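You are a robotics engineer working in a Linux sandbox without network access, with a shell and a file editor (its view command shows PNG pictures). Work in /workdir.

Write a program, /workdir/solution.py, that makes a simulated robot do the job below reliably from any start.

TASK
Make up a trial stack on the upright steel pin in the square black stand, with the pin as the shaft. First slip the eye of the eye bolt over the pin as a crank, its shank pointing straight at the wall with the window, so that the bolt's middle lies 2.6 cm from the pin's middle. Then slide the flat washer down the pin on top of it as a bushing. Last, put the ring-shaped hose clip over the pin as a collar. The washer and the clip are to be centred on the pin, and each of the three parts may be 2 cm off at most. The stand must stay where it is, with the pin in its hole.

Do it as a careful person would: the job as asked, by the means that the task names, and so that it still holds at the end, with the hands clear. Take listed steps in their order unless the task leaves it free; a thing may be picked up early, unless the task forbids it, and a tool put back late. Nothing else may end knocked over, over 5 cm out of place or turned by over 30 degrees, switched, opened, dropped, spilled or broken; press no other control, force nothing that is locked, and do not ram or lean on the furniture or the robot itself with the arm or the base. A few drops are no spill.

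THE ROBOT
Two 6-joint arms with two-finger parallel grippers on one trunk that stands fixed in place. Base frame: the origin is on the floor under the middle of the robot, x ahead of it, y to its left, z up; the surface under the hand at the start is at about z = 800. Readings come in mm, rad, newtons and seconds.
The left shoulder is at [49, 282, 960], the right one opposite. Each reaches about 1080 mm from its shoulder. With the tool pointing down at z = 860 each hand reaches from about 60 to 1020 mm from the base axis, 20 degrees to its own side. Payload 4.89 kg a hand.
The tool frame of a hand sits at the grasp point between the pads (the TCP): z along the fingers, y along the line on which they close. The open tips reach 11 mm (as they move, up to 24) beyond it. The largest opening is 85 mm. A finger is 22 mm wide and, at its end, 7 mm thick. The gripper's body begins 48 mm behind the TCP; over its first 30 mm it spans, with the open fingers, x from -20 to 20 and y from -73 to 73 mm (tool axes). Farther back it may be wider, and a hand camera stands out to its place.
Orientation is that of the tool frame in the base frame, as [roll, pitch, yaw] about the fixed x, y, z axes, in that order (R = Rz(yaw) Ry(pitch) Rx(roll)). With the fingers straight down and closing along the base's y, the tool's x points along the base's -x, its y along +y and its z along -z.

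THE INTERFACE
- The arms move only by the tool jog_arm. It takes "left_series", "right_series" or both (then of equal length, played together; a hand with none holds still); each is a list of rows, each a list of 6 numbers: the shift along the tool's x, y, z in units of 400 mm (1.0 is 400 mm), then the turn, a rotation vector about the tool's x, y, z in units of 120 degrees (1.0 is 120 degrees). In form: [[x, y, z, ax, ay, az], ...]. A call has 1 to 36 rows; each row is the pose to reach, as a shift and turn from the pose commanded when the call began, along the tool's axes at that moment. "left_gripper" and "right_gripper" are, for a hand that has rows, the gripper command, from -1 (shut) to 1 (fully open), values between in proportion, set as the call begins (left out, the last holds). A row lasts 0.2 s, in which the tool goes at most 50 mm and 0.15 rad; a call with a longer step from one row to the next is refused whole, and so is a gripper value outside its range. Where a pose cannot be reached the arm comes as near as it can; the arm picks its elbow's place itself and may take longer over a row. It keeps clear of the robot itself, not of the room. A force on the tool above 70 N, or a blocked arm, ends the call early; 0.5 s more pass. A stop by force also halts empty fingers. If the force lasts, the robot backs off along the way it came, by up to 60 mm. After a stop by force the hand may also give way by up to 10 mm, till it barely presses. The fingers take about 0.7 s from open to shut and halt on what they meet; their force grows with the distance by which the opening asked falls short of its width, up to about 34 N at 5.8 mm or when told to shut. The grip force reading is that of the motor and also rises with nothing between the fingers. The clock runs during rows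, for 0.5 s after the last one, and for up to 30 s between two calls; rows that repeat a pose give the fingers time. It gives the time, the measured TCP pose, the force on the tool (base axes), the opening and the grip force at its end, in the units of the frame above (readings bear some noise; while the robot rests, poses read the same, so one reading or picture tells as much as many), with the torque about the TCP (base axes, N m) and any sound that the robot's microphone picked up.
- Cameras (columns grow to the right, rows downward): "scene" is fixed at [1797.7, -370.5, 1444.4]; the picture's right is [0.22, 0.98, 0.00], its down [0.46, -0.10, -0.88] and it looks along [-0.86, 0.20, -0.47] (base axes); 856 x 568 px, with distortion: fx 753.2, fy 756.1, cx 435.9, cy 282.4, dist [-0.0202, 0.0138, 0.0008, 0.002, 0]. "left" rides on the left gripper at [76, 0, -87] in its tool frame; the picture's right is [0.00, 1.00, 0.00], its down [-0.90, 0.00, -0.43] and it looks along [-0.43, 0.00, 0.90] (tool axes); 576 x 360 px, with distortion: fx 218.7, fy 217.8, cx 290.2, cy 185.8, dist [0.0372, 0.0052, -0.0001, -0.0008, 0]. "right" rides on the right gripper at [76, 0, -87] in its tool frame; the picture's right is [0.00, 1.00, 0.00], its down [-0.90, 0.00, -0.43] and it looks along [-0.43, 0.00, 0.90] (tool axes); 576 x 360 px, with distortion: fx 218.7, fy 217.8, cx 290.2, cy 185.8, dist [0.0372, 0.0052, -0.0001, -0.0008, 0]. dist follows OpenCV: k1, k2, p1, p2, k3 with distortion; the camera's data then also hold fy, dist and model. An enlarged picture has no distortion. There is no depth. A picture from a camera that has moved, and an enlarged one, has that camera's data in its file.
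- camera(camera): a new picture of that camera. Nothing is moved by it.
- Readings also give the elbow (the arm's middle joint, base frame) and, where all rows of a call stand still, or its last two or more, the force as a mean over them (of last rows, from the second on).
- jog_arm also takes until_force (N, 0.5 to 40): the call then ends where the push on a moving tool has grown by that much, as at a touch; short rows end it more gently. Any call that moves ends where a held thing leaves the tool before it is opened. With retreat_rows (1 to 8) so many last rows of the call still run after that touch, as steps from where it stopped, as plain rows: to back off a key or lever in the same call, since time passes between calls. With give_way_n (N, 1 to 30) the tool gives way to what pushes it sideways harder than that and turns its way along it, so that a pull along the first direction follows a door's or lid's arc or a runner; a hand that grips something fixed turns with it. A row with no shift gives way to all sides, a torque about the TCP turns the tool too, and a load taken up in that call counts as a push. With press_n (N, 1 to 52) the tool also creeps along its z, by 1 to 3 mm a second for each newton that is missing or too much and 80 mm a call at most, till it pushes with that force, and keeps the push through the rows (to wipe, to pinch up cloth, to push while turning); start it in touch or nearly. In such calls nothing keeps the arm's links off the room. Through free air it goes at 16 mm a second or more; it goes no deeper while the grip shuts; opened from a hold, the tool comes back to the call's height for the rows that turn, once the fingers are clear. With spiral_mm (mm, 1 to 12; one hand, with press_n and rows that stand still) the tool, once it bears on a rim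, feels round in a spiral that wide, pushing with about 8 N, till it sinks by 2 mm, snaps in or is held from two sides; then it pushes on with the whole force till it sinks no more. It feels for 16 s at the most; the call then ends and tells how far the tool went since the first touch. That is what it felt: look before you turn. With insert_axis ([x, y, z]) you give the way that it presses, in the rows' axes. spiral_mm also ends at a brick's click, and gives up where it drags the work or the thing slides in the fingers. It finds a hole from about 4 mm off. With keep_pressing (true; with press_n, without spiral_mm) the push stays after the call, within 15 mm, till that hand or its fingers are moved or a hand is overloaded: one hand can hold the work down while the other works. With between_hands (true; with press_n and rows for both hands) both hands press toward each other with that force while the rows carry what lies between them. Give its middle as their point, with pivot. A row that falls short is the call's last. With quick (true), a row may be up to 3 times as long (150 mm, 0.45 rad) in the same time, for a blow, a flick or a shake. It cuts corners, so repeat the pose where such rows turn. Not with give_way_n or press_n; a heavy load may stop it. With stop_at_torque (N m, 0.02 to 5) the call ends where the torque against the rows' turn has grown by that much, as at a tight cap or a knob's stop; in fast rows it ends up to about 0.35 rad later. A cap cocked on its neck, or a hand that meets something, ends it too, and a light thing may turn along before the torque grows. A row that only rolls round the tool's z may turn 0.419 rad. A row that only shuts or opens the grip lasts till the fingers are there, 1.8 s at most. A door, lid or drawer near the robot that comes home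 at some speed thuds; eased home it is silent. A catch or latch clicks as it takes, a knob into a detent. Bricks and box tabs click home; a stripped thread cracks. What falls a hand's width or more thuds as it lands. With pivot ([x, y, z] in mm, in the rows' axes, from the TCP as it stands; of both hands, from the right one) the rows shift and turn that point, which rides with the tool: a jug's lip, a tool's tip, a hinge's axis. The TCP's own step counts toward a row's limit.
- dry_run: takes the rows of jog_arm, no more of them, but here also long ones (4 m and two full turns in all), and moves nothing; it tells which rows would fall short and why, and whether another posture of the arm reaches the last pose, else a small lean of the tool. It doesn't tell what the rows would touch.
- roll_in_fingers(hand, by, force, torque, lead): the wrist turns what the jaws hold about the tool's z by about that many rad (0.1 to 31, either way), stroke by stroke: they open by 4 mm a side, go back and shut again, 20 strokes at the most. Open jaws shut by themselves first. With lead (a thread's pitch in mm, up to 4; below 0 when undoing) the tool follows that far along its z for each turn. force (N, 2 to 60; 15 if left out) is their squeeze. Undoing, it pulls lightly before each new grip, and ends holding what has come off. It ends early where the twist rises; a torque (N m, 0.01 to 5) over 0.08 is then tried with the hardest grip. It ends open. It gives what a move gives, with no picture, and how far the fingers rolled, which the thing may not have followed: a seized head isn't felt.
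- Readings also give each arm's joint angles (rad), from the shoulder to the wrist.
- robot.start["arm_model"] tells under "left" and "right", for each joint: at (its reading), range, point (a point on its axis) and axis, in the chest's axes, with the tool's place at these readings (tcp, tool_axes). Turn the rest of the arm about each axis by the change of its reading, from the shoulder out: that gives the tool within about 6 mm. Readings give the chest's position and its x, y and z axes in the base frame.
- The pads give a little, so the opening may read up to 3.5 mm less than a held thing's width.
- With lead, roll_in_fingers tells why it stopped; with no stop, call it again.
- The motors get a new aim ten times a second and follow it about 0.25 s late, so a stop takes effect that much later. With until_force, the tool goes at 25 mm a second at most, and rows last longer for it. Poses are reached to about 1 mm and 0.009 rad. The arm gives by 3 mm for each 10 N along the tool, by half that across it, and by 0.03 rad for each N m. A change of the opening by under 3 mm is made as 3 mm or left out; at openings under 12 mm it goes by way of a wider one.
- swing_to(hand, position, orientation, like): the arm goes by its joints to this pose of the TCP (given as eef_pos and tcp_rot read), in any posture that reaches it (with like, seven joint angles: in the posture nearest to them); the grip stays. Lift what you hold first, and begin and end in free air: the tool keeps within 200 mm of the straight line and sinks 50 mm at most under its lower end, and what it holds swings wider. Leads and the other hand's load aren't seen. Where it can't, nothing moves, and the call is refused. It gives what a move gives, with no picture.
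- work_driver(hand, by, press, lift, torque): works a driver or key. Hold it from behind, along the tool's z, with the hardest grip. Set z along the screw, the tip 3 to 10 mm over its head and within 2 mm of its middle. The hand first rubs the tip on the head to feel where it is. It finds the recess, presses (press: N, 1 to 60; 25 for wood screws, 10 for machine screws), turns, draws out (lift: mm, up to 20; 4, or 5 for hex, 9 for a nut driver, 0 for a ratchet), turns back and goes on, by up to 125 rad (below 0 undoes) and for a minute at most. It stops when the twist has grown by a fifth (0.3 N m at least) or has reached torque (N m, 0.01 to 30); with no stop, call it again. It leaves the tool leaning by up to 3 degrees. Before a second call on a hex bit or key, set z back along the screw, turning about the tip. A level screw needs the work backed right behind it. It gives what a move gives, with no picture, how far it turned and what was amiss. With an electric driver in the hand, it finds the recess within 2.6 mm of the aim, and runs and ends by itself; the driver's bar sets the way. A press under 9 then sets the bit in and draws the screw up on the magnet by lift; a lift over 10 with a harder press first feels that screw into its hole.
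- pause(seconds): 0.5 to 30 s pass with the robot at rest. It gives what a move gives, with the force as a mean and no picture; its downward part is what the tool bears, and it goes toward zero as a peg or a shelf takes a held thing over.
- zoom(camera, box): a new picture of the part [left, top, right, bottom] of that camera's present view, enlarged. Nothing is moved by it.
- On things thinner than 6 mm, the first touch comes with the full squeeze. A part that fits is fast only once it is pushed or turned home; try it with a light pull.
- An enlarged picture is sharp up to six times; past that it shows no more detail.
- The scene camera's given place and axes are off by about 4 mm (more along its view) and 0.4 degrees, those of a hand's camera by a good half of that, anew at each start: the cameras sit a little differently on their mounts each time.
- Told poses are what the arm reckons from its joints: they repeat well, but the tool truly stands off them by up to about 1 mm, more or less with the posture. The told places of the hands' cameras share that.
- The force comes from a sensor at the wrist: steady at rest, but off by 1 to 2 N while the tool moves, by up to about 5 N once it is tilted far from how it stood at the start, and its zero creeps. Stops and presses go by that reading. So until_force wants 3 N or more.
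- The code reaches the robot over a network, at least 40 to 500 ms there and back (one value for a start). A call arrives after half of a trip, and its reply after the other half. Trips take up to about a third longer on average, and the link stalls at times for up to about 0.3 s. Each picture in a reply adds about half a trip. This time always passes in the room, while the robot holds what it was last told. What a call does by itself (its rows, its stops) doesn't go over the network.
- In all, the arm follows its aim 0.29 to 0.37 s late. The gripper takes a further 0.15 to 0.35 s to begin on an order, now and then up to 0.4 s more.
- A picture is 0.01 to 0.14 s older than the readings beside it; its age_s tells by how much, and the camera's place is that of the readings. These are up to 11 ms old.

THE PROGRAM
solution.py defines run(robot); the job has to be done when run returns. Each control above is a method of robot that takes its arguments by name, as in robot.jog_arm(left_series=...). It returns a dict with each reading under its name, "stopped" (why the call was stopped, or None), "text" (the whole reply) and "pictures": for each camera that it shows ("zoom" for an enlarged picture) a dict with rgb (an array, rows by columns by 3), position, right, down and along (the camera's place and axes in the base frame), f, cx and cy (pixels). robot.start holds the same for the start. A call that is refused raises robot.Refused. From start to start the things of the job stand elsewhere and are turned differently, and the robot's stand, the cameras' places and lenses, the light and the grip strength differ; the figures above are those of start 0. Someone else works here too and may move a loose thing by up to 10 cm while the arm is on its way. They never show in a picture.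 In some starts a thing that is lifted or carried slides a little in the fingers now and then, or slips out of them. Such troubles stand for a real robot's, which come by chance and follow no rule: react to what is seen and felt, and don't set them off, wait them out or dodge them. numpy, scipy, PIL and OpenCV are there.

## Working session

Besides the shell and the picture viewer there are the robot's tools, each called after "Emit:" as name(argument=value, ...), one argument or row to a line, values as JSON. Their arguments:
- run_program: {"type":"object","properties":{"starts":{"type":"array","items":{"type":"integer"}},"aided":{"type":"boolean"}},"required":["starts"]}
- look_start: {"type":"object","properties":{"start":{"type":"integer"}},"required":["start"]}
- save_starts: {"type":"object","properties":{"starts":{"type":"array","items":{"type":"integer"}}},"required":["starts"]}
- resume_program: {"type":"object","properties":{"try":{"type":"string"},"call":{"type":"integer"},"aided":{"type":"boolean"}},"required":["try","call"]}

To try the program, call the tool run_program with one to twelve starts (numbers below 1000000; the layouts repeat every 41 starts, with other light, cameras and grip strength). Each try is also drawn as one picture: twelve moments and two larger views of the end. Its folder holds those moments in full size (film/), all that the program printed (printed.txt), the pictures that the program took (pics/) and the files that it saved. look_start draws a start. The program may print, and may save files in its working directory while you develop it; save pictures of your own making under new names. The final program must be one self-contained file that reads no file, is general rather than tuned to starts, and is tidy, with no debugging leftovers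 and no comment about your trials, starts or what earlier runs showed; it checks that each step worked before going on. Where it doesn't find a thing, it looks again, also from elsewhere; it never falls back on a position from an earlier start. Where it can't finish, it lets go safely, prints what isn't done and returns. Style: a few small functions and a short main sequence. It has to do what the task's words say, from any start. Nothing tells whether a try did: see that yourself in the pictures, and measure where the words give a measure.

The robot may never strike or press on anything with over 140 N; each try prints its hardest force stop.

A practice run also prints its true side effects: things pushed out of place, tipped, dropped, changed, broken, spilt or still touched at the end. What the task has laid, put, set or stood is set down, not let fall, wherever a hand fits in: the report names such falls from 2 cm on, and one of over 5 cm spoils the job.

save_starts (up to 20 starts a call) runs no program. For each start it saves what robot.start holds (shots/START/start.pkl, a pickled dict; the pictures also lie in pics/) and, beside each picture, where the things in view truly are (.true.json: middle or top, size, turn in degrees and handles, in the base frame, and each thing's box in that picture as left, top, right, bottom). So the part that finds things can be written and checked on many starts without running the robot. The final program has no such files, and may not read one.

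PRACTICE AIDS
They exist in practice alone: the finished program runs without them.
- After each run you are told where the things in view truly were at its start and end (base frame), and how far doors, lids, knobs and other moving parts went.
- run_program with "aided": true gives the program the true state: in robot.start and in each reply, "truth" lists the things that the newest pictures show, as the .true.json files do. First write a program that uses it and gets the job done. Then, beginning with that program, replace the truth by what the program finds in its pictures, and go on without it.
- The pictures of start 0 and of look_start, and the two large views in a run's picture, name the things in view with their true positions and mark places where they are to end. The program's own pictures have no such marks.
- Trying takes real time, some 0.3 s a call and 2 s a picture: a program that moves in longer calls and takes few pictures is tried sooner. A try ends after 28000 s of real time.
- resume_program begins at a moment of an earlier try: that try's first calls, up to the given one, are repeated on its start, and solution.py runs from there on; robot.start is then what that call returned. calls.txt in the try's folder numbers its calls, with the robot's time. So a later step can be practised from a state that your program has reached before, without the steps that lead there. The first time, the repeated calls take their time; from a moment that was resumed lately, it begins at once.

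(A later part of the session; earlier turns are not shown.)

```bash
cd /workdir && cat main.py
```

```text
"""Stack an eye bolt, a washer and a hose clip on the upright pin of a stand.

Lengths are in mm and angles in rad, in the base frame unless said otherwise.
"""
from collections import namedtuple

import cv2
import numpy as np
from scipy.spatial import cKDTree
from scipy.spatial.transform import Rotation

deg = np.radians
UP = np.array([0.0, 0.0, 1.0])


# ---------------------------------------------------------------- geometry

def towards(angle):
    return np.array([np.cos(angle), np.sin(angle), 0.0])


def bearing(vector):
    return np.arctan2(vector[1], vector[0])


def angle_between(a, b):
    return abs((a - b + np.pi) % (2 * np.pi) - np.pi)


def at_height(point, z):
    return np.array([point[0], point[1], z])


def apart(a, b):
    """Distance as seen from above."""
    return np.linalg.norm((a - b)[..., :2], axis=-1)


def turned(points, angle):
    return points @ np.array([towards(angle), towards(angle + np.pi / 2), UP])


def patch(x0, x1, y0, y1, z=0.0, step=1.0):
    """Points that fill a level rectangle."""
    return np.mgrid[x0:x1 + step / 2:step, y0:y1 + step / 2:step, z:z + 0.5].reshape(3, -1).T


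def disc(centre, radius, step):
    grid = patch(-radius, radius, -radius, radius, step=step)
    return centre + grid[apart(grid, 0) <= radius]


def circle(radius, z, tube=0.0, facing=0, count=36):
    """Outline rows: point, tangent, the side it is seen from (0: any), offset to a tube's silhouette."""
    out = np.array([towards(a) for a in np.linspace(0, 2 * np.pi, count, endpoint=False)])
    return np.column_stack([radius * out + z * UP, np.cross(UP, out), facing * out, np.full(count, tube)])


def tilted(outline, rotation):
    return np.column_stack([(outline[:, :9].reshape(-1, 3) @ rotation.T).reshape(-1, 9), outline[:, 9]])


# ---------------------------------------------------------------- the room and the parts

WINDOW = deg(-90)                # the wall with the window is on the robot's right
BENCH = 800.0
STAND_TOP = BENCH + 18
PIN_TOP = BENCH + 54
STAND_HALF = 45.0
STAND_HOLES = patch(-26, 26, -26, 26, step=52)
PIN_OUTLINE = np.vstack([circle(4.4, -0.6, 0.6), circle(4.7, -0.2), circle(4.4, 0), circle(4.15, 0),
                         [[0, 0, z, *UP, 0, 0, 0, side] for z in range(-12, 0, 2) for side in (5, -5)]])
SEARCH_SPOTS = [np.array([x, y + shift, BENCH])
                for x, shift in ((660, 0), (840, 60), (1020, 0)) for y in (-390, -150, 90, 330)]

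# ring: outline of the ring; lug: points on what sticks out of it; radius: of the ring;
# width: between the pads; offset: from the pads to the ring's middle; seat: height it is set down at.
Part = namedtuple("Part", "name ring lug radius width squeeze offset seat")
BOLT = Part("eye bolt", np.vstack([circle(12, 4, tube, count=28) for tube in (4, 3, 1, -1, -3, -4)]),
            patch(20, 66, -4, 4, 4), radius=16, width=8, squeeze=5, offset=30, seat=STAND_TOP)
WASHER = Part("washer", np.vstack([circle(12, 2.5), circle(12, 0, facing=1, count=18),
                                   circle(6.5, 2.5), circle(6.5, 0, facing=-1, count=18)]),
              np.empty((0, 3)), radius=12, width=24, squeeze=3.5, offset=0, seat=STAND_TOP + 8)
CLIP = Part("hose clip", np.vstack([circle(21, 12), circle(20.2, 12), circle(20.6, 0)]),
            patch(24, 29, -9, 15, 7), radius=21, width=42, squeeze=5, offset=0, seat=STAND_TOP + 8)
PARTS = (BOLT, WASHER, CLIP)

Pose = namedtuple("Pose", "centre angle")     # of a part: under its ring's middle, and its lug's bearing
GOOD_FIT = 0.35


class Failed(Exception):
    """A step could not be done."""


# ---------------------------------------------------------------- seeing

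def projection(picture):
    lens = np.array([[picture["f"], 0, picture["cx"]], [0, picture["f"], picture["cy"]], [0, 0, 1]])
    return lens @ [picture["right"], picture["down"], picture["along"]]


class View:
    """An enlarged picture whose edge directions are compared with outlines of known shape."""

    def __init__(self, picture, point, camera_shift):
        self.eye, self.matrix = picture["position"] + camera_shift, projection(picture)
        self.scale = picture["f"] / np.linalg.norm(point - self.eye)
        self.grey = cv2.GaussianBlur(np.float32(picture["rgb"]).mean(axis=2), (0, 0), max(0.7, 0.15 * self.scale))
        slope = (cv2.Scharr(self.grey, -1, 1, 0) + 1j * cv2.Scharr(self.grey, -1, 0, 1)) * self.scale / 32
        power = abs(slope) ** 2
        # Squaring drops an edge's sign: bare steel may be lighter or darker than its ground.
        self.edges = slope ** 2 / (power + 36 + 4 * np.median(power))
        self.sharp = slope ** 2 / (power + 1) ** 0.72
        self.busy = abs(self.edges) ** 3

    def pixels(self, points):
        p = (points - self.eye) @ self.matrix.T
        return (p[..., 0] + 1j * p[..., 1]) / p[..., 2]

    def sample(self, image, points, blur):
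        """The image, blurred by so many mm, where the points show; 0 outside the picture."""
        at = self.pixels(points)
        flat = np.resize(at, (at.size // 1000 + 1, 1000))
        image = cv2.GaussianBlur(np.float32(np.dstack([image.real, image.imag])), (0, 0), blur * self.scale)
        values = cv2.remap(image, np.float32(flat.real), np.float32(flat.imag), cv2.INTER_LINEAR)
        return np.resize(values[..., 0] + 1j * values[..., 1], at.shape)

    def agreement(self, field, outline, places, blur):
        """How well the edges follow the outline, for each place."""
        points, along, facing, tube = np.split(outline, [3, 6, 9], axis=1)
        points = places[:, None] + points
        side = np.cross(along, self.eye - points)
        points = points + tube * side / (np.linalg.norm(side, axis=2, keepdims=True) + 1e-9)
        across = 1j * (self.pixels(points + 0.1 * along) - self.pixels(points)) + 1e-9
        agree = (self.sample(field, points, blur) * across.conj() / across).real
        return np.average(agree, axis=1, weights=((self.eye - points) * facing).sum(axis=2) >= 0)

    def fit(self, outline, places):
        """The best place for the outline at or next to the given ones, and a score up to 1."""
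        busy = self.sample(self.busy, places, 10).real
        places = places[busy >= min(0.015, busy.max())]
        scores = [self.agreement(self.edges, outline, some, 0.5)
                  for some in np.array_split(places, len(places) // 3000 + 1)]
        best = places[np.argmax(np.concatenate(scores))]
        for radius, step, blur in ((np.clip(np.ptp(places[:, 0]) / 2, 1, 7), 0.4, 0.25), (0.6, 0.06, 0.1)):
            near = disc(best, radius, step)
            best = near[np.argmax(self.agreement(self.sharp, outline, near, blur))]
        return best, self.agreement(self.edges, outline, best[None], 0.2)[0]

    def find(self, part, places):
        """The pose of a part that lies at one of the places, or None."""
        centre, score = self.fit(part.ring, places)
        if score < GOOD_FIT:
            return None
        if not len(part.lug):
            return Pose(centre, 0.0)
        angles = deg(np.arange(360))
        busy = self.sample(self.busy, centre + [turned(part.lug, a) for a in angles], 0.5).real.mean(axis=1)
        return Pose(centre, angles[np.argmax(busy)]) if busy.max() > 0.2 else None

    def find_stand(self, spot):
        """The pose of a dark square of the stand's size near the spot, or None."""
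        corner = at_height(spot - 250, STAND_TOP)
        plan = self.sample(self.grey, corner + patch(0, 499, 0, 499), 1).real.reshape(500, 500).T
        dark = cv2.morphologyEx(np.uint8(plan < 0.55 * np.percentile(self.grey, 80)), cv2.MORPH_OPEN, np.ones((9, 9)))
        for contour in cv2.findContours(dark, cv2.RETR_LIST, cv2.CHAIN_APPROX_SIMPLE)[0]:
            (x, y), sides, angle = cv2.minAreaRect(contour)
            if np.allclose(sides, 2 * STAND_HALF + 4, atol=12) and cv2.contourArea(contour) > 0.85 * np.prod(sides):
                return Pose(corner + [x, y, 0], deg(angle))
        return None


# ---------------------------------------------------------------- moving

class Arm:
    """One arm, steered by a point that rides with the hand (focus, in tool axes).

    The hand points down, its camera on the side given by the heading, and leans
    away from the arm's base only as far as the reach demands.
    """
    TIP = np.array([0.0, 0.0, 24.0])
    HEEL = np.array([-11.0, 0.0, 24.0])      # the fingertips' lowest edge when the camera leans out
    STRETCH, SIDESTEP, WRIST, HAND = 810.0, 130.0, 100.0, 266.0

    def __init__(self, robot, name):
        self.robot, self.name, self.reply = robot, name, robot.start
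        self.base = np.add(robot.start["chest position"], robot.start["arm_model"][name]["point"][0])
        self.inward = -np.sign(self.base[1])
        self.focus = self.TIP
        picture = robot.start["pictures"][name]
        self.camera_place = (picture["position"] - self.read("eef_pos")) @ self.axes
        self.camera_matrix, self.camera_size = projection(picture) @ self.axes, picture["rgb"].shape[1::-1]
        self.camera_shift = np.zeros(3)
        self.pin = None                      # the pin's top as this arm measures it

    def read(self, what):
        return np.array(self.reply[f"{self.name}_{what}"])

    @property
    def axes(self):
        return Rotation.from_euler("xyz", self.read("tcp_rot")).as_matrix()

    @property
    def point(self):
        return self.read("eef_pos") + self.axes @ self.focus

    def in_tool(self, points):
        return (points - self.read("eef_pos")) @ self.axes

    def outward(self, point):
        return towards(bearing(point - self.base))

    def lean_for(self, tip):
        """The least lean with which the fingertips get there, else the one that gets nearest."""
        lean = deg(np.arange(0, 54, 0.5))
        wrist = np.maximum(apart(tip, self.base) - self.HAND * np.sin(lean), self.SIDESTEP)
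        out = np.sqrt(wrist ** 2 - self.SIDESTEP ** 2) - self.WRIST * np.cos(lean)
        rise = tip[2] - self.base[2] + self.HAND * np.cos(lean) - self.WRIST * np.sin(lean)
        return lean[np.argmin(np.maximum(np.hypot(out, rise), self.STRETCH))]

    def roll_for(self, point, heading):
        """The last joint's angle, counted from the gap between its two stops."""
        return (self.inward * (heading - bearing(point - self.base)) + deg(8)) % (2 * np.pi)

    def heading_for(self, point, roll=deg(18)):
        """The heading at that roll; by default with the camera on the far side."""
        return bearing(point - self.base) + self.inward * (roll - deg(8))

    def leaning(self, point, lean):
        return Rotation.from_rotvec(lean * np.cross(self.outward(point), UP)).as_matrix()

    def row(self, point, roll, lean):
        axes = self.leaning(point, lean) @ turned(np.diag([1, -1, -1]), self.heading_for(point, roll)).T
        turn = Rotation.from_matrix(self.axes.T @ axes).as_rotvec()
        return np.r_[self.in_tool(point - axes @ self.focus) / 400, turn / deg(120)]

    def jog(self, rows, opening=None, **options):
        if opening is not None:
            options[f"{self.name}_gripper"] = opening / 42.5 - 1
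        self.reply = self.robot.jog_arm(**{f"{self.name}_series": np.array(rows).tolist()}, **options)
        return not self.reply["stopped"]

    def move(self, point, heading=None, least_lean=0.0, step=35.0, **options):
        """Take the focus straight to the point; False if the move was stopped."""
        start = self.point
        lean = np.arcsin(self.axes[:, 2] @ self.outward(start))
        facing = bearing(self.leaning(start, -lean) @ self.axes[:, 0])
        heading = facing if heading is None else heading
        end_lean = max(least_lean, self.lean_for(point - self.focus[0] * towards(heading)))
        first = np.r_[start, self.roll_for(start, facing), lean]
        change = np.r_[point, self.roll_for(point, heading), end_lean] - first
        turn = np.linalg.norm(change[3:]) + apart(point, start) / 500
        count = int(max(np.linalg.norm(change[:3]) / step, turn / 0.125)) + 1
        way = np.linspace(first, first + change, count + 1)[1:]
        return all(self.jog([self.row(pose[:3], *pose[3:]) for pose in leg], **options)
                   for leg in np.array_split(way, max(count // 36, int(turn / 2.8)) + 1))

    def rise(self, z, **options):
        if self.point[2] < z - 2:
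            lean = np.arcsin(self.axes[:, 2] @ self.outward(self.point))
            self.move(at_height(self.point, z), least_lean=lean, step=12, **options)

    def feel_down(self, point, **options):
        """Go down slowly to the point or the first touch; returns the height reached."""
        self.move(point, step=3, until_force=3, **options)
        return self.point[2]

    def grip(self, opening):
        self.jog(np.zeros((5, 6)), opening)

    def holds(self, part):
        return abs(self.read("width") - part.width) < 2.2 and self.read("grasp_force") > 1.5

    def park(self):
        rest = self.base + [450, 0, 60]
        if np.linalg.norm(self.point - rest) > 20:
            self.focus = self.TIP
            self.rise(PIN_TOP + 40)
            self.move(rest, self.heading_for(rest, deg(100)))

    def look(self, point, radius):
        """A view of everything within the radius of the point."""
        seen = (self.in_tool(point + circle(radius, 0)[:, :3]) - self.camera_place) @ self.camera_matrix.T
        seen = seen[:, :2] / seen[:, 2:]
        low = np.clip(seen.min(axis=0), 0, np.subtract(self.camera_size, 30))
        high = np.clip(seen.max(axis=0), low + 30, self.camera_size)
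        reply = self.robot.zoom(camera=self.name, box=[int(v) for v in (*low, *high)])
        return View(reply["pictures"]["zoom"], point, self.axes @ self.camera_shift)

    def look_down_on(self, spot, radius):
        self.focus = self.TIP
        self.rise(PIN_TOP + 30)
        self.move(spot + 200 * UP - 90 * self.outward(spot), self.heading_for(spot), deg(20), opening=85)
        return self.look(spot, radius)

    def hides(self, points):
        """Which points the wide open hand may hide from its own camera."""
        x, y, z = (self.in_tool(points) - self.camera_place).T
        return ((x < -0.62 * z) & (abs(y) > 0.36 * z)) | (x < -1.4 * z)

    def calibrate(self, guess):
        """Look at the pin's top from three sides and solve for its place and the camera's shift on its mount."""
        self.focus, self.camera_shift = self.TIP, np.zeros(3)
        terms, seen = [], []
        self.move(guess + 70 * UP, self.heading_for(guess, deg(70)), opening=60)
        for roll, back in ((70, 70), (70, 0), (220, 10)):
            heading = self.heading_for(guess, deg(roll))
            self.move(guess + 25 * UP - back * towards(heading), heading)
            view = self.look(guess, 22)
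            top, score = view.fit(PIN_OUTLINE, disc(guess, 15, 1))
            if score < GOOD_FIT:
                return False
            ray = top - view.eye
            terms.append(np.c_[np.eye(2), -np.c_[np.eye(2), -ray[:2] / ray[2]] @ self.axes])
            seen.extend(top[:2])
        solution = np.linalg.lstsq(np.vstack(terms), seen, rcond=None)[0]
        if abs(np.vstack(terms) @ solution - seen).max() > 1 or np.linalg.norm(solution[2:]) > 14:
            return False
        self.pin, self.camera_shift = at_height(solution, PIN_TOP), solution[2:]
        return True


# ---------------------------------------------------------------- the bench

class Bench:
    """Both arms and what has been seen so far."""

    def __init__(self, robot):
        self.arms = [Arm(robot, "right"), Arm(robot, "left")]      # the one in use comes first
        self.stand = self.pin = None
        self.last_seen = {}

    def use(self, arm):
        if arm is not self.arms[0]:
            self.arms.reverse()
        self.arms[1].park()
        return arm

    def calibrated(self, arm):
        self.use(arm)
        if arm.pin is None and not (arm.calibrate(self.pin) or arm.calibrate(self.pin)):
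            raise Failed(f"the {arm.name} hand does not see the pin")
        return arm

    def scan(self, near, radius):
        """Views from above, first of one place and then of all the bench around it."""
        for spot in [at_height(near, BENCH)] + sorted(SEARCH_SPOTS, key=lambda spot: apart(spot, near)):
            arm = self.use(min(self.arms, key=lambda arm: max(apart(spot, arm.base), 1020)))
            yield spot, arm.look_down_on(spot, radius)

    def ground(self, points):
        """The points let down on the bench or the stand."""
        on_stand = abs(turned(points - self.stand.centre, -self.stand.angle)[:, :2]).max(axis=1) < STAND_HALF
        return np.c_[points[:, :2], np.where(on_stand, STAND_TOP, BENCH)]

    def find_pin(self):
        for spot, view in self.scan(np.mean(SEARCH_SPOTS, axis=0), 190):
            stand, arm = view.find_stand(spot), self.arms[0]
            stand = stand and (view := arm.look_down_on(stand.centre, 110)).find_stand(stand.centre)
            if not stand:
                continue
            shaft = patch(-3, 3, -3, 3) + np.linspace(0, (STAND_TOP - PIN_TOP) * UP, 8)[:, None]
            tops = at_height(stand.centre, PIN_TOP) + turned(STAND_HOLES, stand.angle)
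            for top in sorted(tops, key=lambda top: -view.sample(view.grey, top + shaft, 0.5).real.mean()):
                if arm.calibrate(top):
                    self.pin, self.stand = arm.pin, Pose(stand.centre + arm.pin - top, stand.angle)
                    return
        raise Failed("the stand with the pin is not to be seen")

    def find(self, part):
        """The pose of a part that is not on the pin, and points on everything else near it."""
        for spot, view in self.scan(self.last_seen.get(part.name, self.pin), 135):
            places = self.ground(disc(spot, 220, 1.5))
            off_pin = places[apart(places, self.pin) > 12]
            for other in PARTS[[p.name for p in PARTS].index(part.name):][::-1]:
                if pose := view.find(other, off_pin):
                    self.last_seen[other.name] = pose.centre
            if pose and apart(pose.centre, spot) > 60:
                view = self.arms[0].look_down_on(pose.centre, 135)
                places = self.ground(disc(pose.centre, 220, 1.5))
                pose = view.find(part, disc(pose.centre, 20, 1.5))
            if pose:
                return pose, self.clutter(view, places, part, pose)
        raise Failed(f"the {part.name} is not to be seen")

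    def clutter(self, view, places, part, pose):
        own = cKDTree(np.vstack([disc(pose.centre, part.radius, 2), pose.centre + turned(part.lug, pose.angle)])[:, :2])
        places = places[(view.sample(view.busy, places, 1).real > 0.3) & ~self.arms[0].hides(places), :2]
        stand = self.stand.centre + turned(patch(*[-STAND_HALF, STAND_HALF] * 2, step=3), self.stand.angle)
        fixed = stand if pose.centre[2] < STAND_TOP else disc(self.pin, 6, 2)
        return cKDTree(np.vstack([places[own.query(places)[0] > 8], fixed[:, :2]]))


def clearance(clutter, points):
    return clutter.query(points[:, :2])[0].min()


# ---------------------------------------------------------------- the steps

def plan_grip(bench, part, pose, clutter):
    """The arm and heading for an upright grip with room for the fingers, or None."""
    headings = {BOLT.name: [180], WASHER.name: range(0, 360, 15), CLIP.name: [0, 180]}[part.name]
    finger = patch(-11, 11, part.width / 2, part.width / 2 + 20, step=2) - [part.offset, 0, 0]
    fingers = np.vstack([finger, finger * [1, -1, 1]])
    plans = []
    for arm in bench.arms:
        for heading in pose.angle + deg(headings):
            room = clearance(clutter, pose.centre + turned(fingers, heading))
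            lean = arm.lean_for(pose.centre - part.offset * towards(heading))
            roll = arm.roll_for(pose.centre, heading)
            if room > 2 and lean < deg(3.2) and deg(15) < roll < deg(345):
                tilt = lean + arm.lean_for(bench.pin)
                plans.append((30 * tilt + abs(roll - deg(70)) / 3 - min(room, 12) / 2, arm, heading))
    return min(plans, key=lambda plan: plan[0])[1:] if plans else None


def plan_slide(arm, part, pose, clutter, nearest_x):
    """A free place within upright reach to which the part can be drawn in a straight line."""
    def cost(goal):
        way = np.linspace(pose.centre, goal, 20)[3:]
        beyond = max(0, apart(goal, arm.base) + part.offset - 905) + max(0, nearest_x - goal[0])
        room = 8 * min(clearance(clutter, way), part.radius + 15) + 3 * min(clearance(clutter, goal[None]), 65)
        return apart(goal, pose.centre) + 4 * beyond - room
    goals = disc(pose.centre, 260, 15)
    return min(goals[apart(goals, pose.centre) > 35], key=cost)


def slide_clear(bench, part, pose, clutter):
    """Set the shut fingertips into the part's ring and draw it to where it can be gripped."""
    def stretch(arm):
        wrist = pose.centre - 290 * arm.outward(pose.centre)
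        wrist_hits_pin = arm.lean_for(pose.centre + 8 * UP) > deg(41) and apart(wrist, bench.pin) < 65
        return apart(pose.centre, arm.base) + 1000 * wrist_hits_pin
    arm = min(bench.arms, key=stretch)
    short = max(0, stretch(arm) - 1090)
    if short > part.radius:
        raise Failed(f"the {part.name} is out of reach")
    bench.calibrated(arm).focus = Arm.HEEL
    hook = pose.centre - max(short, 1.5) * arm.outward(pose.centre)
    goal = plan_slide(arm, part, pose, clutter, bench.stand.centre[0] - 80)
    lean = deg(30)
    arm.move(at_height(hook - 30 * arm.outward(hook), PIN_TOP + 40), arm.heading_for(hook), lean, opening=0)
    arm.move(hook + 22 * UP, least_lean=lean)
    touch = arm.feel_down(hook - 3 * UP, least_lean=lean)
    z = touch + (1.5 if part is CLIP and touch < hook[2] + 3 else -1.0)
    arm.move(at_height(hook, z), least_lean=lean)
    arm.move(at_height(goal, z), arm.heading_for(goal), lean, step=10)
    bench.last_seen[part.name] = arm.point


def pick_up(arm, part, pose, heading):
    """Look once more from close by, then grip the part and lift it; False if it is not in the hand."""
    arm.focus = Arm.TIP + [part.offset, 0, 0]
    arm.move(at_height(pose.centre, PIN_TOP + 25), heading, opening=part.width + 30)
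    arm.move(pose.centre + 28 * UP, heading)
    close = arm.look(pose.centre, part.radius + 15 + part.offset).find(part, disc(pose.centre, 14, 1.5))
    if not close or angle_between(close.angle, pose.angle) > deg(20):
        return False
    heading += close.angle - pose.angle
    arm.move(close.centre + 18 * UP, heading, step=3, opening=part.width + 14)
    if arm.feel_down(close.centre - 8 * UP, heading=heading) > close.centre[2] + 2:
        return False
    arm.grip(part.width - part.squeeze)
    if not arm.holds(part):
        arm.grip(part.width + 14)
        return False
    return True


def carry(arm, part):
    """Take the held part beside the pin, low over the bench; returns the heading to thread it with."""
    start, roll = arm.point, arm.roll_for(arm.point, bearing(arm.axes[:, 0]))
    headings = [WINDOW + np.pi] if part is BOLT else [WINDOW + np.pi, WINDOW]
    heading = min(headings, key=lambda heading: abs(arm.roll_for(arm.pin, heading) - roll))
    if apart(start, arm.pin) > 90:
        arm.rise(STAND_TOP + 16)
        if arm.holds(part):
            arm.move(at_height(arm.pin + 85 * towards(bearing(start - arm.pin)), STAND_TOP + 16), heading, step=20)
    arm.rise(PIN_TOP + 7)
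    return heading


def aim(arm, part, heading, gripped):
    """Measure the pin's top and the held ring side by side; the ring becomes the focus. False if it sits badly."""
    if not arm.move(arm.pin + 7 * UP - (part.radius + 14) * towards(heading), heading, step=20):
        return False
    top, score = arm.look(arm.pin, 14).fit(PIN_OUTLINE, disc(arm.pin, 4, 0.5))
    if score > GOOD_FIT:
        arm.pin = top
    ring = tilted(part.ring, arm.axes @ gripped.T)
    centre, score = arm.look(arm.point, part.radius + 8).fit(ring, disc(arm.point, 12, 1))
    if score > GOOD_FIT:
        arm.focus = arm.in_tool(centre)
    return score > GOOD_FIT


def thread(arm, part):
    """Bring the gripped part over the pin and down to its seat; True once it is there."""
    gripped = arm.axes
    heading = carry(arm, part)
    for nudge in (0, 0, 0.8, -0.8):
        if not (arm.holds(part) and aim(arm, part, heading, gripped)):
            break
        over = arm.pin + nudge * towards(heading)
        for height in (7, 4, 2):
            arm.move(over + height * UP, heading, step=12)
        if arm.holds(part) and arm.feel_down(at_height(over, part.seat - 2), heading=heading) < part.seat + 6:
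            return True
        arm.rise(PIN_TOP + 7)
    return False


def let_go(arm, part):
    arm.grip(part.width + 12)
    arm.rise(PIN_TOP + 25)


def put_back(arm, part, pose, heading):
    arm.rise(PIN_TOP + 7)
    arm.move(at_height(pose.centre, PIN_TOP + 7), heading, step=20)
    arm.feel_down(pose.centre - 3 * UP)


def is_seated(arm, part):
    """Look down the pin: does the part lie around it, and the bolt's shank point at the window?"""
    heading = bearing(arm.axes[:, 0])
    arm.focus = Arm.TIP
    arm.move(arm.pin + 25 * UP - 70 * towards(heading), heading, opening=85)
    seat = at_height(arm.pin, part.seat)
    pose = arm.look(seat, part.radius + 15 + part.offset).find(part, disc(seat, 8, 1))
    return bool(pose) and (part is not BOLT or angle_between(pose.angle, WINDOW) < deg(12))


def stack(bench, part):
    for _ in range(8):
        pose, clutter = bench.find(part)
        plan = plan_grip(bench, part, pose, clutter)
        if not plan:
            slide_clear(bench, part, pose, clutter)
            continue
        arm, heading = bench.calibrated(plan[0]), plan[1]
        if not pick_up(arm, part, pose, heading):
            continue
        if not thread(arm, part) and arm.holds(part):
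            put_back(arm, part, pose, heading)
        bench.last_seen[part.name] = arm.point
        let_go(arm, part)
        if apart(arm.point, arm.pin) < 20 and is_seated(arm, part):
            return
    raise Failed(f"the {part.name} could not be put on the pin")


def run(robot):
    bench, waiting = Bench(robot), list(PARTS)
    try:
        bench.find_pin()
        while waiting:
            stack(bench, waiting[0])
            waiting.pop(0)
        print("The stack is made up.")
    except (Failed, robot.Refused) as trouble:
        print(f"Not on the pin: {', '.join(part.name for part in waiting)} ({trouble}).")
    bench.arms[0].park()
```

```bash
cd /workdir && cat dev.py && ls && ls runs | tail -30 && cat mont.py
```

```text
# ======== dev logging
import pickle, sys, time
np.set_printoptions(precision=1,suppress=True,linewidth=200)
_S=dict(T={},D=[],n=0,t=0)
def _t(n):
    t=_S['T'].get(n)
    return '' if not t else 'T%s y%d t%d'%([int(x) for x in t['centre']],t['yaw'],t['tilt'])
class _R:
    def __init__(s,r): s._r=r;s.start=r.start;s.Refused=r.Refused
    def __getattr__(s,k):
        def f(**kw):
            r=getattr(s._r,k)(**kw);_S['n']+=1
            _S['T'].update({t['name']:t for t in r.get('truth',[])});_S['t']=r.get('clock',_S['t'])
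            if k=='zoom': _S['pic']=r['pictures']['zoom']
            if r['stopped'] and 'as much as was asked' not in r['stopped']: print('   !STOP',_S['n'],r['stopped'][:90])
            if 'short' in r['text']: print('   !SHORT',_S['n'],[l[:160] for l in r['text'].split('\n') if 'short' in l])
            return r
        return f
_look=Arm.look
def look(self,point,radius):
    v=_look(self,point,radius);v.n=_S['n']
    _S['D'].append(dict(n=v.n,who=sys._getframe(1).f_code.co_name,part=_S.get('part'),pic=_S['pic'],P=point,rad=radius,shift=self.axes@self.camera_shift,axes=self.axes,tcp=self.read('eef_pos'),T=dict(_S['T'])))
    return v
Arm.look=look
_fit=View.fit
def fit(self,outline,places):
    p,s=_fit(self,outline,places);_S.setdefault('fits',[]).append('%.2f'%s);return p,s
View.fit=fit
def _wrap(owner,name,show):
    f=getattr(owner,name) if owner else globals()[name]
    def g(*a,**k):
        for x in a:
            if isinstance(x,Part): _S['part']=x.name
        r=f(*a,**k);print('%3d %s'%(_S['n'],name),show(r,*a),' '.join(_S.pop('fits',[])[-9:]),_t(_S.get('part')));return r
    setattr(owner,name,g) if owner else globals().__setitem__(name,g)
def _a(a): return '%s w%s g%s'%(a.point,a.read('width'),a.read('grasp_force'))
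_wrap(Arm,'calibrate',lambda r,a,g:'%s %s %s %s'%(a.name,r,a.pin,a.camera_shift))
_wrap(Bench,'find',lambda r,b,p:'%s %s %d'%(p.name,r[0].centre,np.degrees(r[0].angle)))
_wrap(None,'slide_clear',lambda r,b,*_:b.arms[0].name+_a(b.arms[0]))
_wrap(None,'pick_up',lambda r,a,*_:'%s %s %s'%(r,a.name,_a(a)))
_wrap(None,'aim',lambda r,a,*_:'%s pin%s focus%s w%s'%(r,a.pin,a.focus,a.read('width')))
_wrap(None,'thread',lambda r,a,*_:'%s %s'%(r,_a(a)))
_wrap(None,'is_seated',lambda r,a,*_:r)
_run=run
def run(robot):
    r=_R(robot)
    try: _run(r)
    finally:
        c=robot.start['pictures']['scene'];P=[d['P'] for d in _S['D'] if d['who']=='calibrate']
        if P:
            p=projection(c)@(P[-1]-25*UP-c['position']);h=45*c['f']/p[2];u,v=p[:2]/p[2]
            r.zoom(camera='scene',box=[int(u-h),int(v-h),int(u+h),int(v+h)]);cv2.imwrite('end.png',_S['pic']['rgb'][...,::-1])
        pickle.dump(_S['D'],open('data.pkl','wb'));print('cpu %.0f'%time.process_time())
arm.py
base.py
dev.py
devhelp.py
e1.txt
e2.txt
ev1.py
ev2.py
job1.py
kin.py
main.py
mont.py
percep.py
pics
runs
sheet.py
shots
solution.py
start0
tab.py
002_start1
003_start0
004_start0
005_start0
006_start3
007_start0
008_start0
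008_start11
008_start13
008_start14
008_start17
008_start19
008_start2
008_start4
008_start5
008_start6
008_start7
008_start9
009_start0
009_start3
009_start7
import sys
from PIL import Image, ImageDraw
out,cols,w=sys.argv[1],int(sys.argv[2]),int(sys.argv[3]); fs=sys.argv[4:]
ims=[Image.open(f).convert('RGB') for f in fs]
ims=[i.resize((w,int(i.height*w/i.width)),Image.LANCZOS) for i in ims]
h=max(i.height for i in ims)
W=Image.new('RGB',(cols*w,h*((len(ims)+cols-1)//cols)))
for k,(i,f) in enumerate(zip(ims,fs)):
    ImageDraw.Draw(i).text((3,3),f[-32:],fill=(255,0,0)); W.paste(i,(k%cols*w,k//cols*h))
W.save(out)
```

View /workdir/pics/a.png

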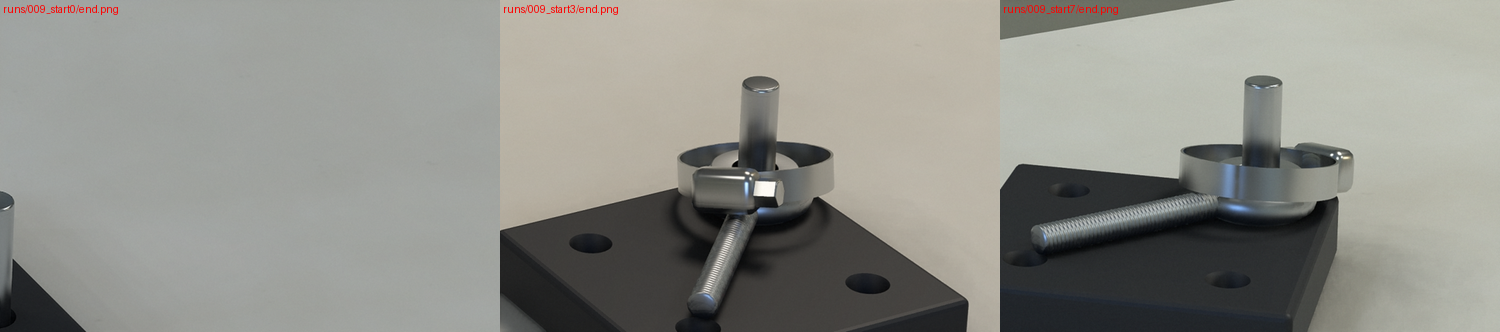

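View /workdir/start0/pics/000_scene.png

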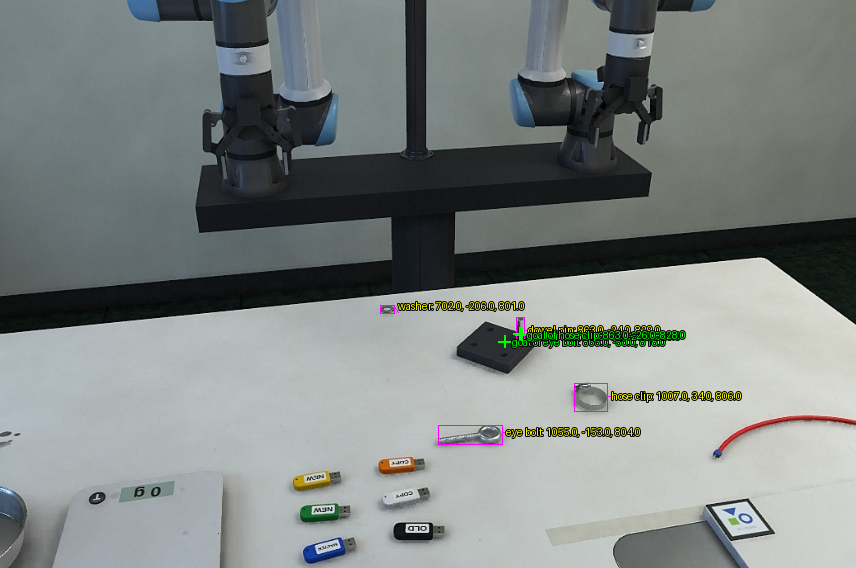

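```bash
cd /workdir && cat runs/009_start7/printed.txt; ls runs/009_start7 runs/009_start7/film; cat ev1.py | head -40
```

```text
 13 calibrate right True [862.1  77.2 854. ] [-0.3  1.9 -0.2] 0.70 0.72 0.68 
 24 find eye bolt [1015.9  -90.4  800. ] 272 0.28 0.29 0.55 0.25 0.30 0.75 0.56 0.58 0.64 T[1015, -116, 804] y-90 t0
 30 slide_clear right[ 890.5 -155.2  801.2] w0.0 g26.7  T[892, -180, 804] y-92 t0
 33 find eye bolt [ 891.4 -151.3  800. ] 269 0.29 0.57 0.64 T[892, -180, 804] y-92 t0
 39 pick_up True right [ 891.1 -151.6  800.3] w7.6 g31.9 0.60 T[890, -181, 804] y-93 t0
 45 aim True pin[862.1  77.  854. ] focus[28.8 -0.5 24. ] w7.6 0.79 0.70 T[862, 18, 865] y-90 t3
 49 thread True [861.9  76.5 820.3] w7.6 g32.0  T[862, 49, 823] y-90 t4
 53 is_seated True 0.73 T[862, 49, 822] y-90 t0
 60 find washer [694.3  58.4 800. ] 0 0.24 0.29 0.27 0.78 0.59 T[696, 58, 801] y-83 t0
 68 calibrate left True [862.3  75.9 854. ] [-2.1  0.9  1.2] 0.62 0.75 0.63 T[696, 58, 801] y-83 t0
 75 pick_up True left [695.1  57.9 799.7] w23.6 g14.0 0.82 T[695, 58, 801] y-83 t0
 81 aim False pin[862.1  76.  854. ] focus[ 0.  0. 24.] w19.6 0.67 0.12 T[896, 158, 812] y-115 t70
 81 thread False [862.5 102.  860.7] w19.6 g0.1  T[896, 158, 812] y-115 t70
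 88 find washer [926.8 196.7 800. ] 0 0.55 0.72 0.63 T[927, 198, 801] y141 t180
 95 pick_up False left [926.9 198.2 802.2] w38.4 g0.1 0.87 T[929, 199, 801] y142 t180
 98 find washer [928.9 196.9 800. ] 0 0.59 0.64 T[929, 199, 801] y142 t180
104 pick_up True left [928.4 199.2 799.6] w23.6 g14.2 0.86 T[929, 198, 801] y143 t180
110 aim True pin[862.1  75.9 854. ] focus[-0.   0.5 24. ] w23.6 0.69 0.85 T[863, 101, 863] y128 t180
114 thread True [861.5  76.1 825.6] w23.6 g13.2  T[862, 75, 827] y128 t180
118 is_seated True 0.69 T[862, 75, 827] y128 t180
121 find hose clip [982.3 106.5 800. ] 80 0.67 T[985, 117, 806] y168 t0
126 slide_clear left[917.1 146.2 801.4] w0.0 g28.1  T[931, 140, 806] y116 t0
129 find hose clip [924.3 131.9 800. ] 35 0.66 T[931, 140, 806] y116 t0
135 pick_up True left [924.3 138.2 797.9] w41.6 g21.5 0.62 T[931, 141, 806] y115 t0
139 aim True pin[862.1  75.9 854. ] focus[-1.7  0.6 24. ] w41.6 0.76 0.41 T[861, 118, 869] y-173 t0
143 thread True [861.4  75.6 824.1] w41.6 g20.8  T[862, 81, 832] y-173 t0
147 is_seated True 0.53 T[860, 81, 828] y-171 t13
The stack is made up.
cpu 23
runs/009_start7:
calls.txt
data.pkl
end.png
film
film.png
pics
printed.txt
solution.py

runs/009_start7/film:
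00_0s.png
01_23s.png
02_53s.png
03_64s.png
04_81s.png
05_98s.png
06_123s.png
07_147s.png
08_176s.png
09_197s.png
10_235s.png
11_265s.png
exec(open('arm.py').read());exec(open('percep.py').read())
import pickle,glob,time
np.set_printoptions(precision=1,suppress=True,linewidth=200)
def tru(d,n):
    t={t['name']:t for t in d['truth']}.get(n)
    if not t: return None,None
    y=deg(t['yaw']);c=at_height(t['centre'],854 if n=='dowel pin' else 800)
    if n=='eye bolt': return c-26.5*towards(y),y
    if n=='hose clip': return c-3.5*towards(y-np.pi/2),y-np.pi/2
    return c,y
if __name__=='__main__':
  R={}
  for f in sorted(glob.glob('runs/008*/data.pkl')):
    D=pickle.load(open(f,'rb'));A=[];B=[];S=[]
    for d in D:
        if 'pin' in d['tag'] and 'high' not in d['tag']:
            v=View(d['pic'],d['P']);p,s=v.find(RING['dowel pin'],d['P'],12);r=p-v.eye
            A.append(np.c_[np.eye(2),-np.c_[np.eye(2),-r[:2]/r[2]]@d['axes']]);B.append(p[:2]);S.append(s);P=d['P']
    x=np.linalg.lstsq(np.vstack(A),np.hstack(B),rcond=None)[0];off=np.r_[x[:2]-P[:2],0]
    R.setdefault('cal',[]).append('%.2f %.2f'%(abs(np.vstack(A)@x-np.hstack(B)).max(),min(S)))
    for d in D:
        n=d['tag'].split(' ',1)[-1]
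        if n in ('washer','eye bolt','hose clip') or d['tag']=='high dowel pin':
            T,y=tru(d,n)
            v=View(d['pic'],d['P'],d['axes']@x[2:] if d['hand']=='right' else 0);p,s=v.find(RING[n],d['P'],d['rad'])
            other=v.map[np.linalg.norm(v.places-p,axis=1)>12].max()
            if apart(T,d['P'])>d['rad']: o='gone %.2f'%s
            else:
              o='%.1f %.2f/%.2f'%(apart(p-off,T),s,other)
              if n in SIDE:
                a,s,s2=v.turn(SIDE[n],p)
                R.setdefault(d['tag']+' yaw',[]).append('%.1f %.2f/%.2f'%((np.degrees(a-y)+180)%360-180,s,s2))
            R.setdefault(d['tag'],[]).append(o)
  for k in sorted(R): print(k,':',' | '.join(R[k]))
```

```bash
cd /workdir && sed -n 70,84p runs/009_start7/calls.txt | cut -c1-400; cat runs/009_start0/printed.txt | cut -c1-200; python3 - <<'E'
import pickle,glob
for f in sorted(glob.glob('runs/009*/data.pkl')):
    D=pickle.load(open(f,'rb'))
    print(f,[(d['n'],d['who'],d['part']) for d in D if d['who'] not in('calibrate',)])
E
```

```text
70 141.9 s jog_arm
71 143.0 s jog_arm
72 143.0 s zoom
73 144.8 s jog_arm
74 147.2 s jog_arm
75 149.3 s jog_arm
76 150.6 s jog_arm
77 152.3 s jog_arm
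78 153.6 s jog_arm
79 155.3 s jog_arm
80 155.4 s zoom
81 155.8 s zoom
82 158.1 s jog_arm
83 159.2 s jog_arm
84 160.1 s jog_arm
 13 calibrate right True [864.  -24.9 854. ] [ 0.4 -1.1 -1.4] 0.62 0.74 0.67 
 27 find eye bolt [1056.1 -126.9  800. ] 272 0.43 0.30 0.33 0.58 0.33 0.29 0.64 0.52 0.55 T[1055, -153, 804] y-90 t0
 32 slide_clear right[ 900.3 -192.3  800.9] w0.0 g27.0  T[903, -217, 804] y-90 t0
 35 find eye bolt [ 903.4 -191.5  800. ] 272 0.28 0.55 0.58 T[902, -217, 804] y-90 t0
 41 pick_up True right [ 904.6 -190.7  799.9] w7.7 g29.0 0.56 T[904, -217, 804] y-91 t0
 47 aim True pin[864.1 -24.9 854. ] focus[32.1  1.2 24. ] w7.7 0.78 0.62 T[864, -81, 862] y-90 t9
 55 aim True pin[864.1 -24.9 854. ] focus[31.6  1.3 24. ] w7.7 0.08 0.63 T[863, -84, 862] y-90 t4
 59 thread True [864.6 -25.1 822.4] w7.7 g19.6  T[863, -53, 824] y-90 t3
 63 is_seated True 0.73 T[863, -53, 822] y-90 t0
 68 find washer [904.5 -44.6 800. ] 0 0.24 0.38 0.35 T[702, -206, 801] y73 t0
 73 slide_clear right[ 914.1 -169.   817.2] w0.0 g22.1  T[702, -206, 801] y73 t0
 76 find washer [ 897.9 -126.1  800. ] 0 0.28 0.61 T[702, -206, 801] y73 t0
 81 slide_clear right[ 908.  -266.   820.9] w0.0 g27.5  T[702, -206, 801] y73 t0
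 86 find washer [ 907.  -205.1  800. ] 0 0.21 0.54 0.55 T[702, -206, 801] y73 t0
 91 slide_clear right[ 946.9 -209.8  803.3] w0.0 g23.8  T[702, -206, 801] y73 t0
 94 find washer [ 946.4 -212.2  800. ] 0 0.24 0.58 T[702, -206, 801] y73 t0
101 pick_up False right [ 949.6 -210.6  798.5] w38.1 g0.1 0.47 T[702, -206, 801] y73 t0
104 find washer [ 947.2 -206.9  800. ] 0 0.25 0.53 T[702, -206, 801] y73 t0
109 slide_clear right[ 942.1 -302.   803.1] w0.0 g24.0  T[702, -206, 801] y73 t0
112 find washer [ 946.7 -302.8  800. ] 0 0.30 0.55 T[702, -206, 801] y73 t0
119 pick_up False right [ 947.6 -300.1  798.5] w38.5 g0.0 0.47 T[702, -206, 801] y73 t0
122 find washer [ 949.  -301.6  800. ] 0 0.30 0.58 T[702, -206, 801] y73 t0
129 pick_up False right [ 949.7 -299.6  798.7] w38.5 g0.0 0.48 T[702, -206, 801] y73 t0
132 find washer [ 950.8 -300.3  800. ] 0 0.25 0.56 T[702, -206, 801] y73 t0
139 pick_up False right [ 951.6 -298.4  798.7] w38.5 g0.3 0.48 T[702, -206, 801] y73 t0
Not on the pin: washer, hose clip (the washer could not be put on the pin).
cpu 27
runs/009_start0/data.pkl [(4, 'look_down_on', None), (6, 'look_down_on', None), (17, 'look_down_on', 'eye bolt'), (19, 'look_down_on', 'eye bolt'), (21, 'look_down_on', 'eye bolt'), (24, 'look_down_on', 'eye bolt'), (27, 'look_down_on', 'eye bolt'), (35, 'look_down_on', 'eye bolt'), (38, 'pick_up', 'eye bolt'), (46, 'aim', 'eye bolt'), (47, 'aim', 'eye bolt'), (54, 'aim', 'eye bolt'), (55, 'aim', 'eye bolt'), (63, 'is_seated', 'eye bolt'), (66, 'look_down_on', 'washer'), (68, 'look_down_on', 'washer'), (76, 'look_down_on', 'washer'), (84, 'look_down_on', 'washer'), (86, 'look_down_on', 'washer'), (94, 'look_down_on', 'washer'), (97, 'pick_up', 'washer'), (104, 'look_down_on', 'washer'), (112, 'look_down_on', 'washer'), (115, 'pick_up',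 'washer'), (122, 'look_down_on', 'washer'), (125, 'pick_up', 'washer'), (132, 'look_down_on', 'washer'), (135, 'pick_up', 'washer')]
runs/009_start3/data.pkl [(4, 'look_down_on', None), (6, 'look_down_on', None), (17, 'look_down_on', 'eye bolt'), (19, 'look_down_on', 'eye bolt'), (21, 'look_down_on', 'eye bolt'), (23, 'look_down_on', 'eye bolt'), (26, 'pick_up', 'eye bolt'), (34, 'aim', 'eye bolt'), (35, 'aim', 'eye bolt'), (43, 'is_seated', 'eye bolt'), (46, 'look_down_on', 'washer'), (48, 'look_down_on', 'washer'), (50, 'look_down_on', 'washer'), (52, 'look_down_on', 'washer'), (54, 'look_down_on', 'washer'), (66, 'pick_up', 'washer'), (74, 'aim', 'washer'), (75, 'aim', 'washer'), (83, 'is_seated', 'washer'), (86, 'look_down_on', 'hose clip'), (88, 'look_down_on', 'hose clip'), (91, 'pick_up', 'hose clip'), (99, 'aim', 'hose clip'), (100, 'aim', 'hose clip'), (108, 'is_seated', 'hose clip')]
runs/009_start7/data.pkl [(4, 'look_down_on', None), (6, 'look_down_on', None), (17, 'look_down_on', 'eye bolt'), (19, 'look_down_on', 'eye bolt'), (22, 'look_down_on', 'eye bolt'), (24, 'look_down_on', 'eye bolt'), (33, 'look_down_on', 'eye bolt'), (36, 'pick_up', 'eye bolt'), (44, 'aim', 'eye bolt'), (45, 'aim', 'eye bolt'), (53, 'is_seated', 'eye bolt'), (56, 'look_down_on', 'washer'), (58, 'look_down_on', 'washer'), (60, 'look_down_on', 'washer'), (72, 'pick_up', 'washer'), (80, 'aim', 'washer'), (81, 'aim', 'washer'), (86, 'look_down_on', 'washer'), (88, 'look_down_on', 'washer'), (91, 'pick_up', 'washer'), (98, 'look_down_on', 'washer'), (101, 'pick_up', 'washer'), (109, 'aim', 'washer'), (110, 'aim', 'washer'), (118, 'is_seated', 'washer'), (121, 'look_down_on', 'hose clip'), (129, 'look_down_on', 'hose clip'), (132, 'pick_up', 'hose clip'), (138, 'aim', 'hose clip'), (139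, 'aim', 'hose clip'), (147, 'is_seated', 'hose clip')]
```

```bash
cd /workdir && cat > show.py <<'E'
# show.py out cols width run:n,n,n run:n ...
import sys,pickle,glob
from PIL import Image, ImageDraw
out,cols,w=sys.argv[1],int(sys.argv[2]),int(sys.argv[3])
ims=[]
for a in sys.argv[4:]:
    r,ns=a.split(':')
    for f in sorted(glob.glob('runs/%s/data.pkl'%r)):
        D=pickle.load(open(f,'rb'))
        for d in D:
            if any(k==str(d['n']) or k==d['who']+'/'+str(d['part']).split()[-1] for k in ns.split(',')):
                i=Image.fromarray(d['pic']['rgb']);s=w/max(i.size);i=i.resize((int(i.width*s),int(i.height*s)),Image.LANCZOS)
                ImageDraw.Draw(i).text((3,3),'%s %d'%(f.split('/')[1],d['n']),fill=(255,0,0));ims.append(i)
h=max(i.height for i in ims)
W=Image.new('RGB',(cols*w,h*((len(ims)+cols-1)//cols)))
for k,i in enumerate(ims): W.paste(i,(k%cols*w,k//cols*h))
W.save(out)
E
python3 show.py pics/a.png 3 520 009_start0:66,68,76 009_start7:60,80,81 009_start3:83,43,108
```

```text
(no output)
```

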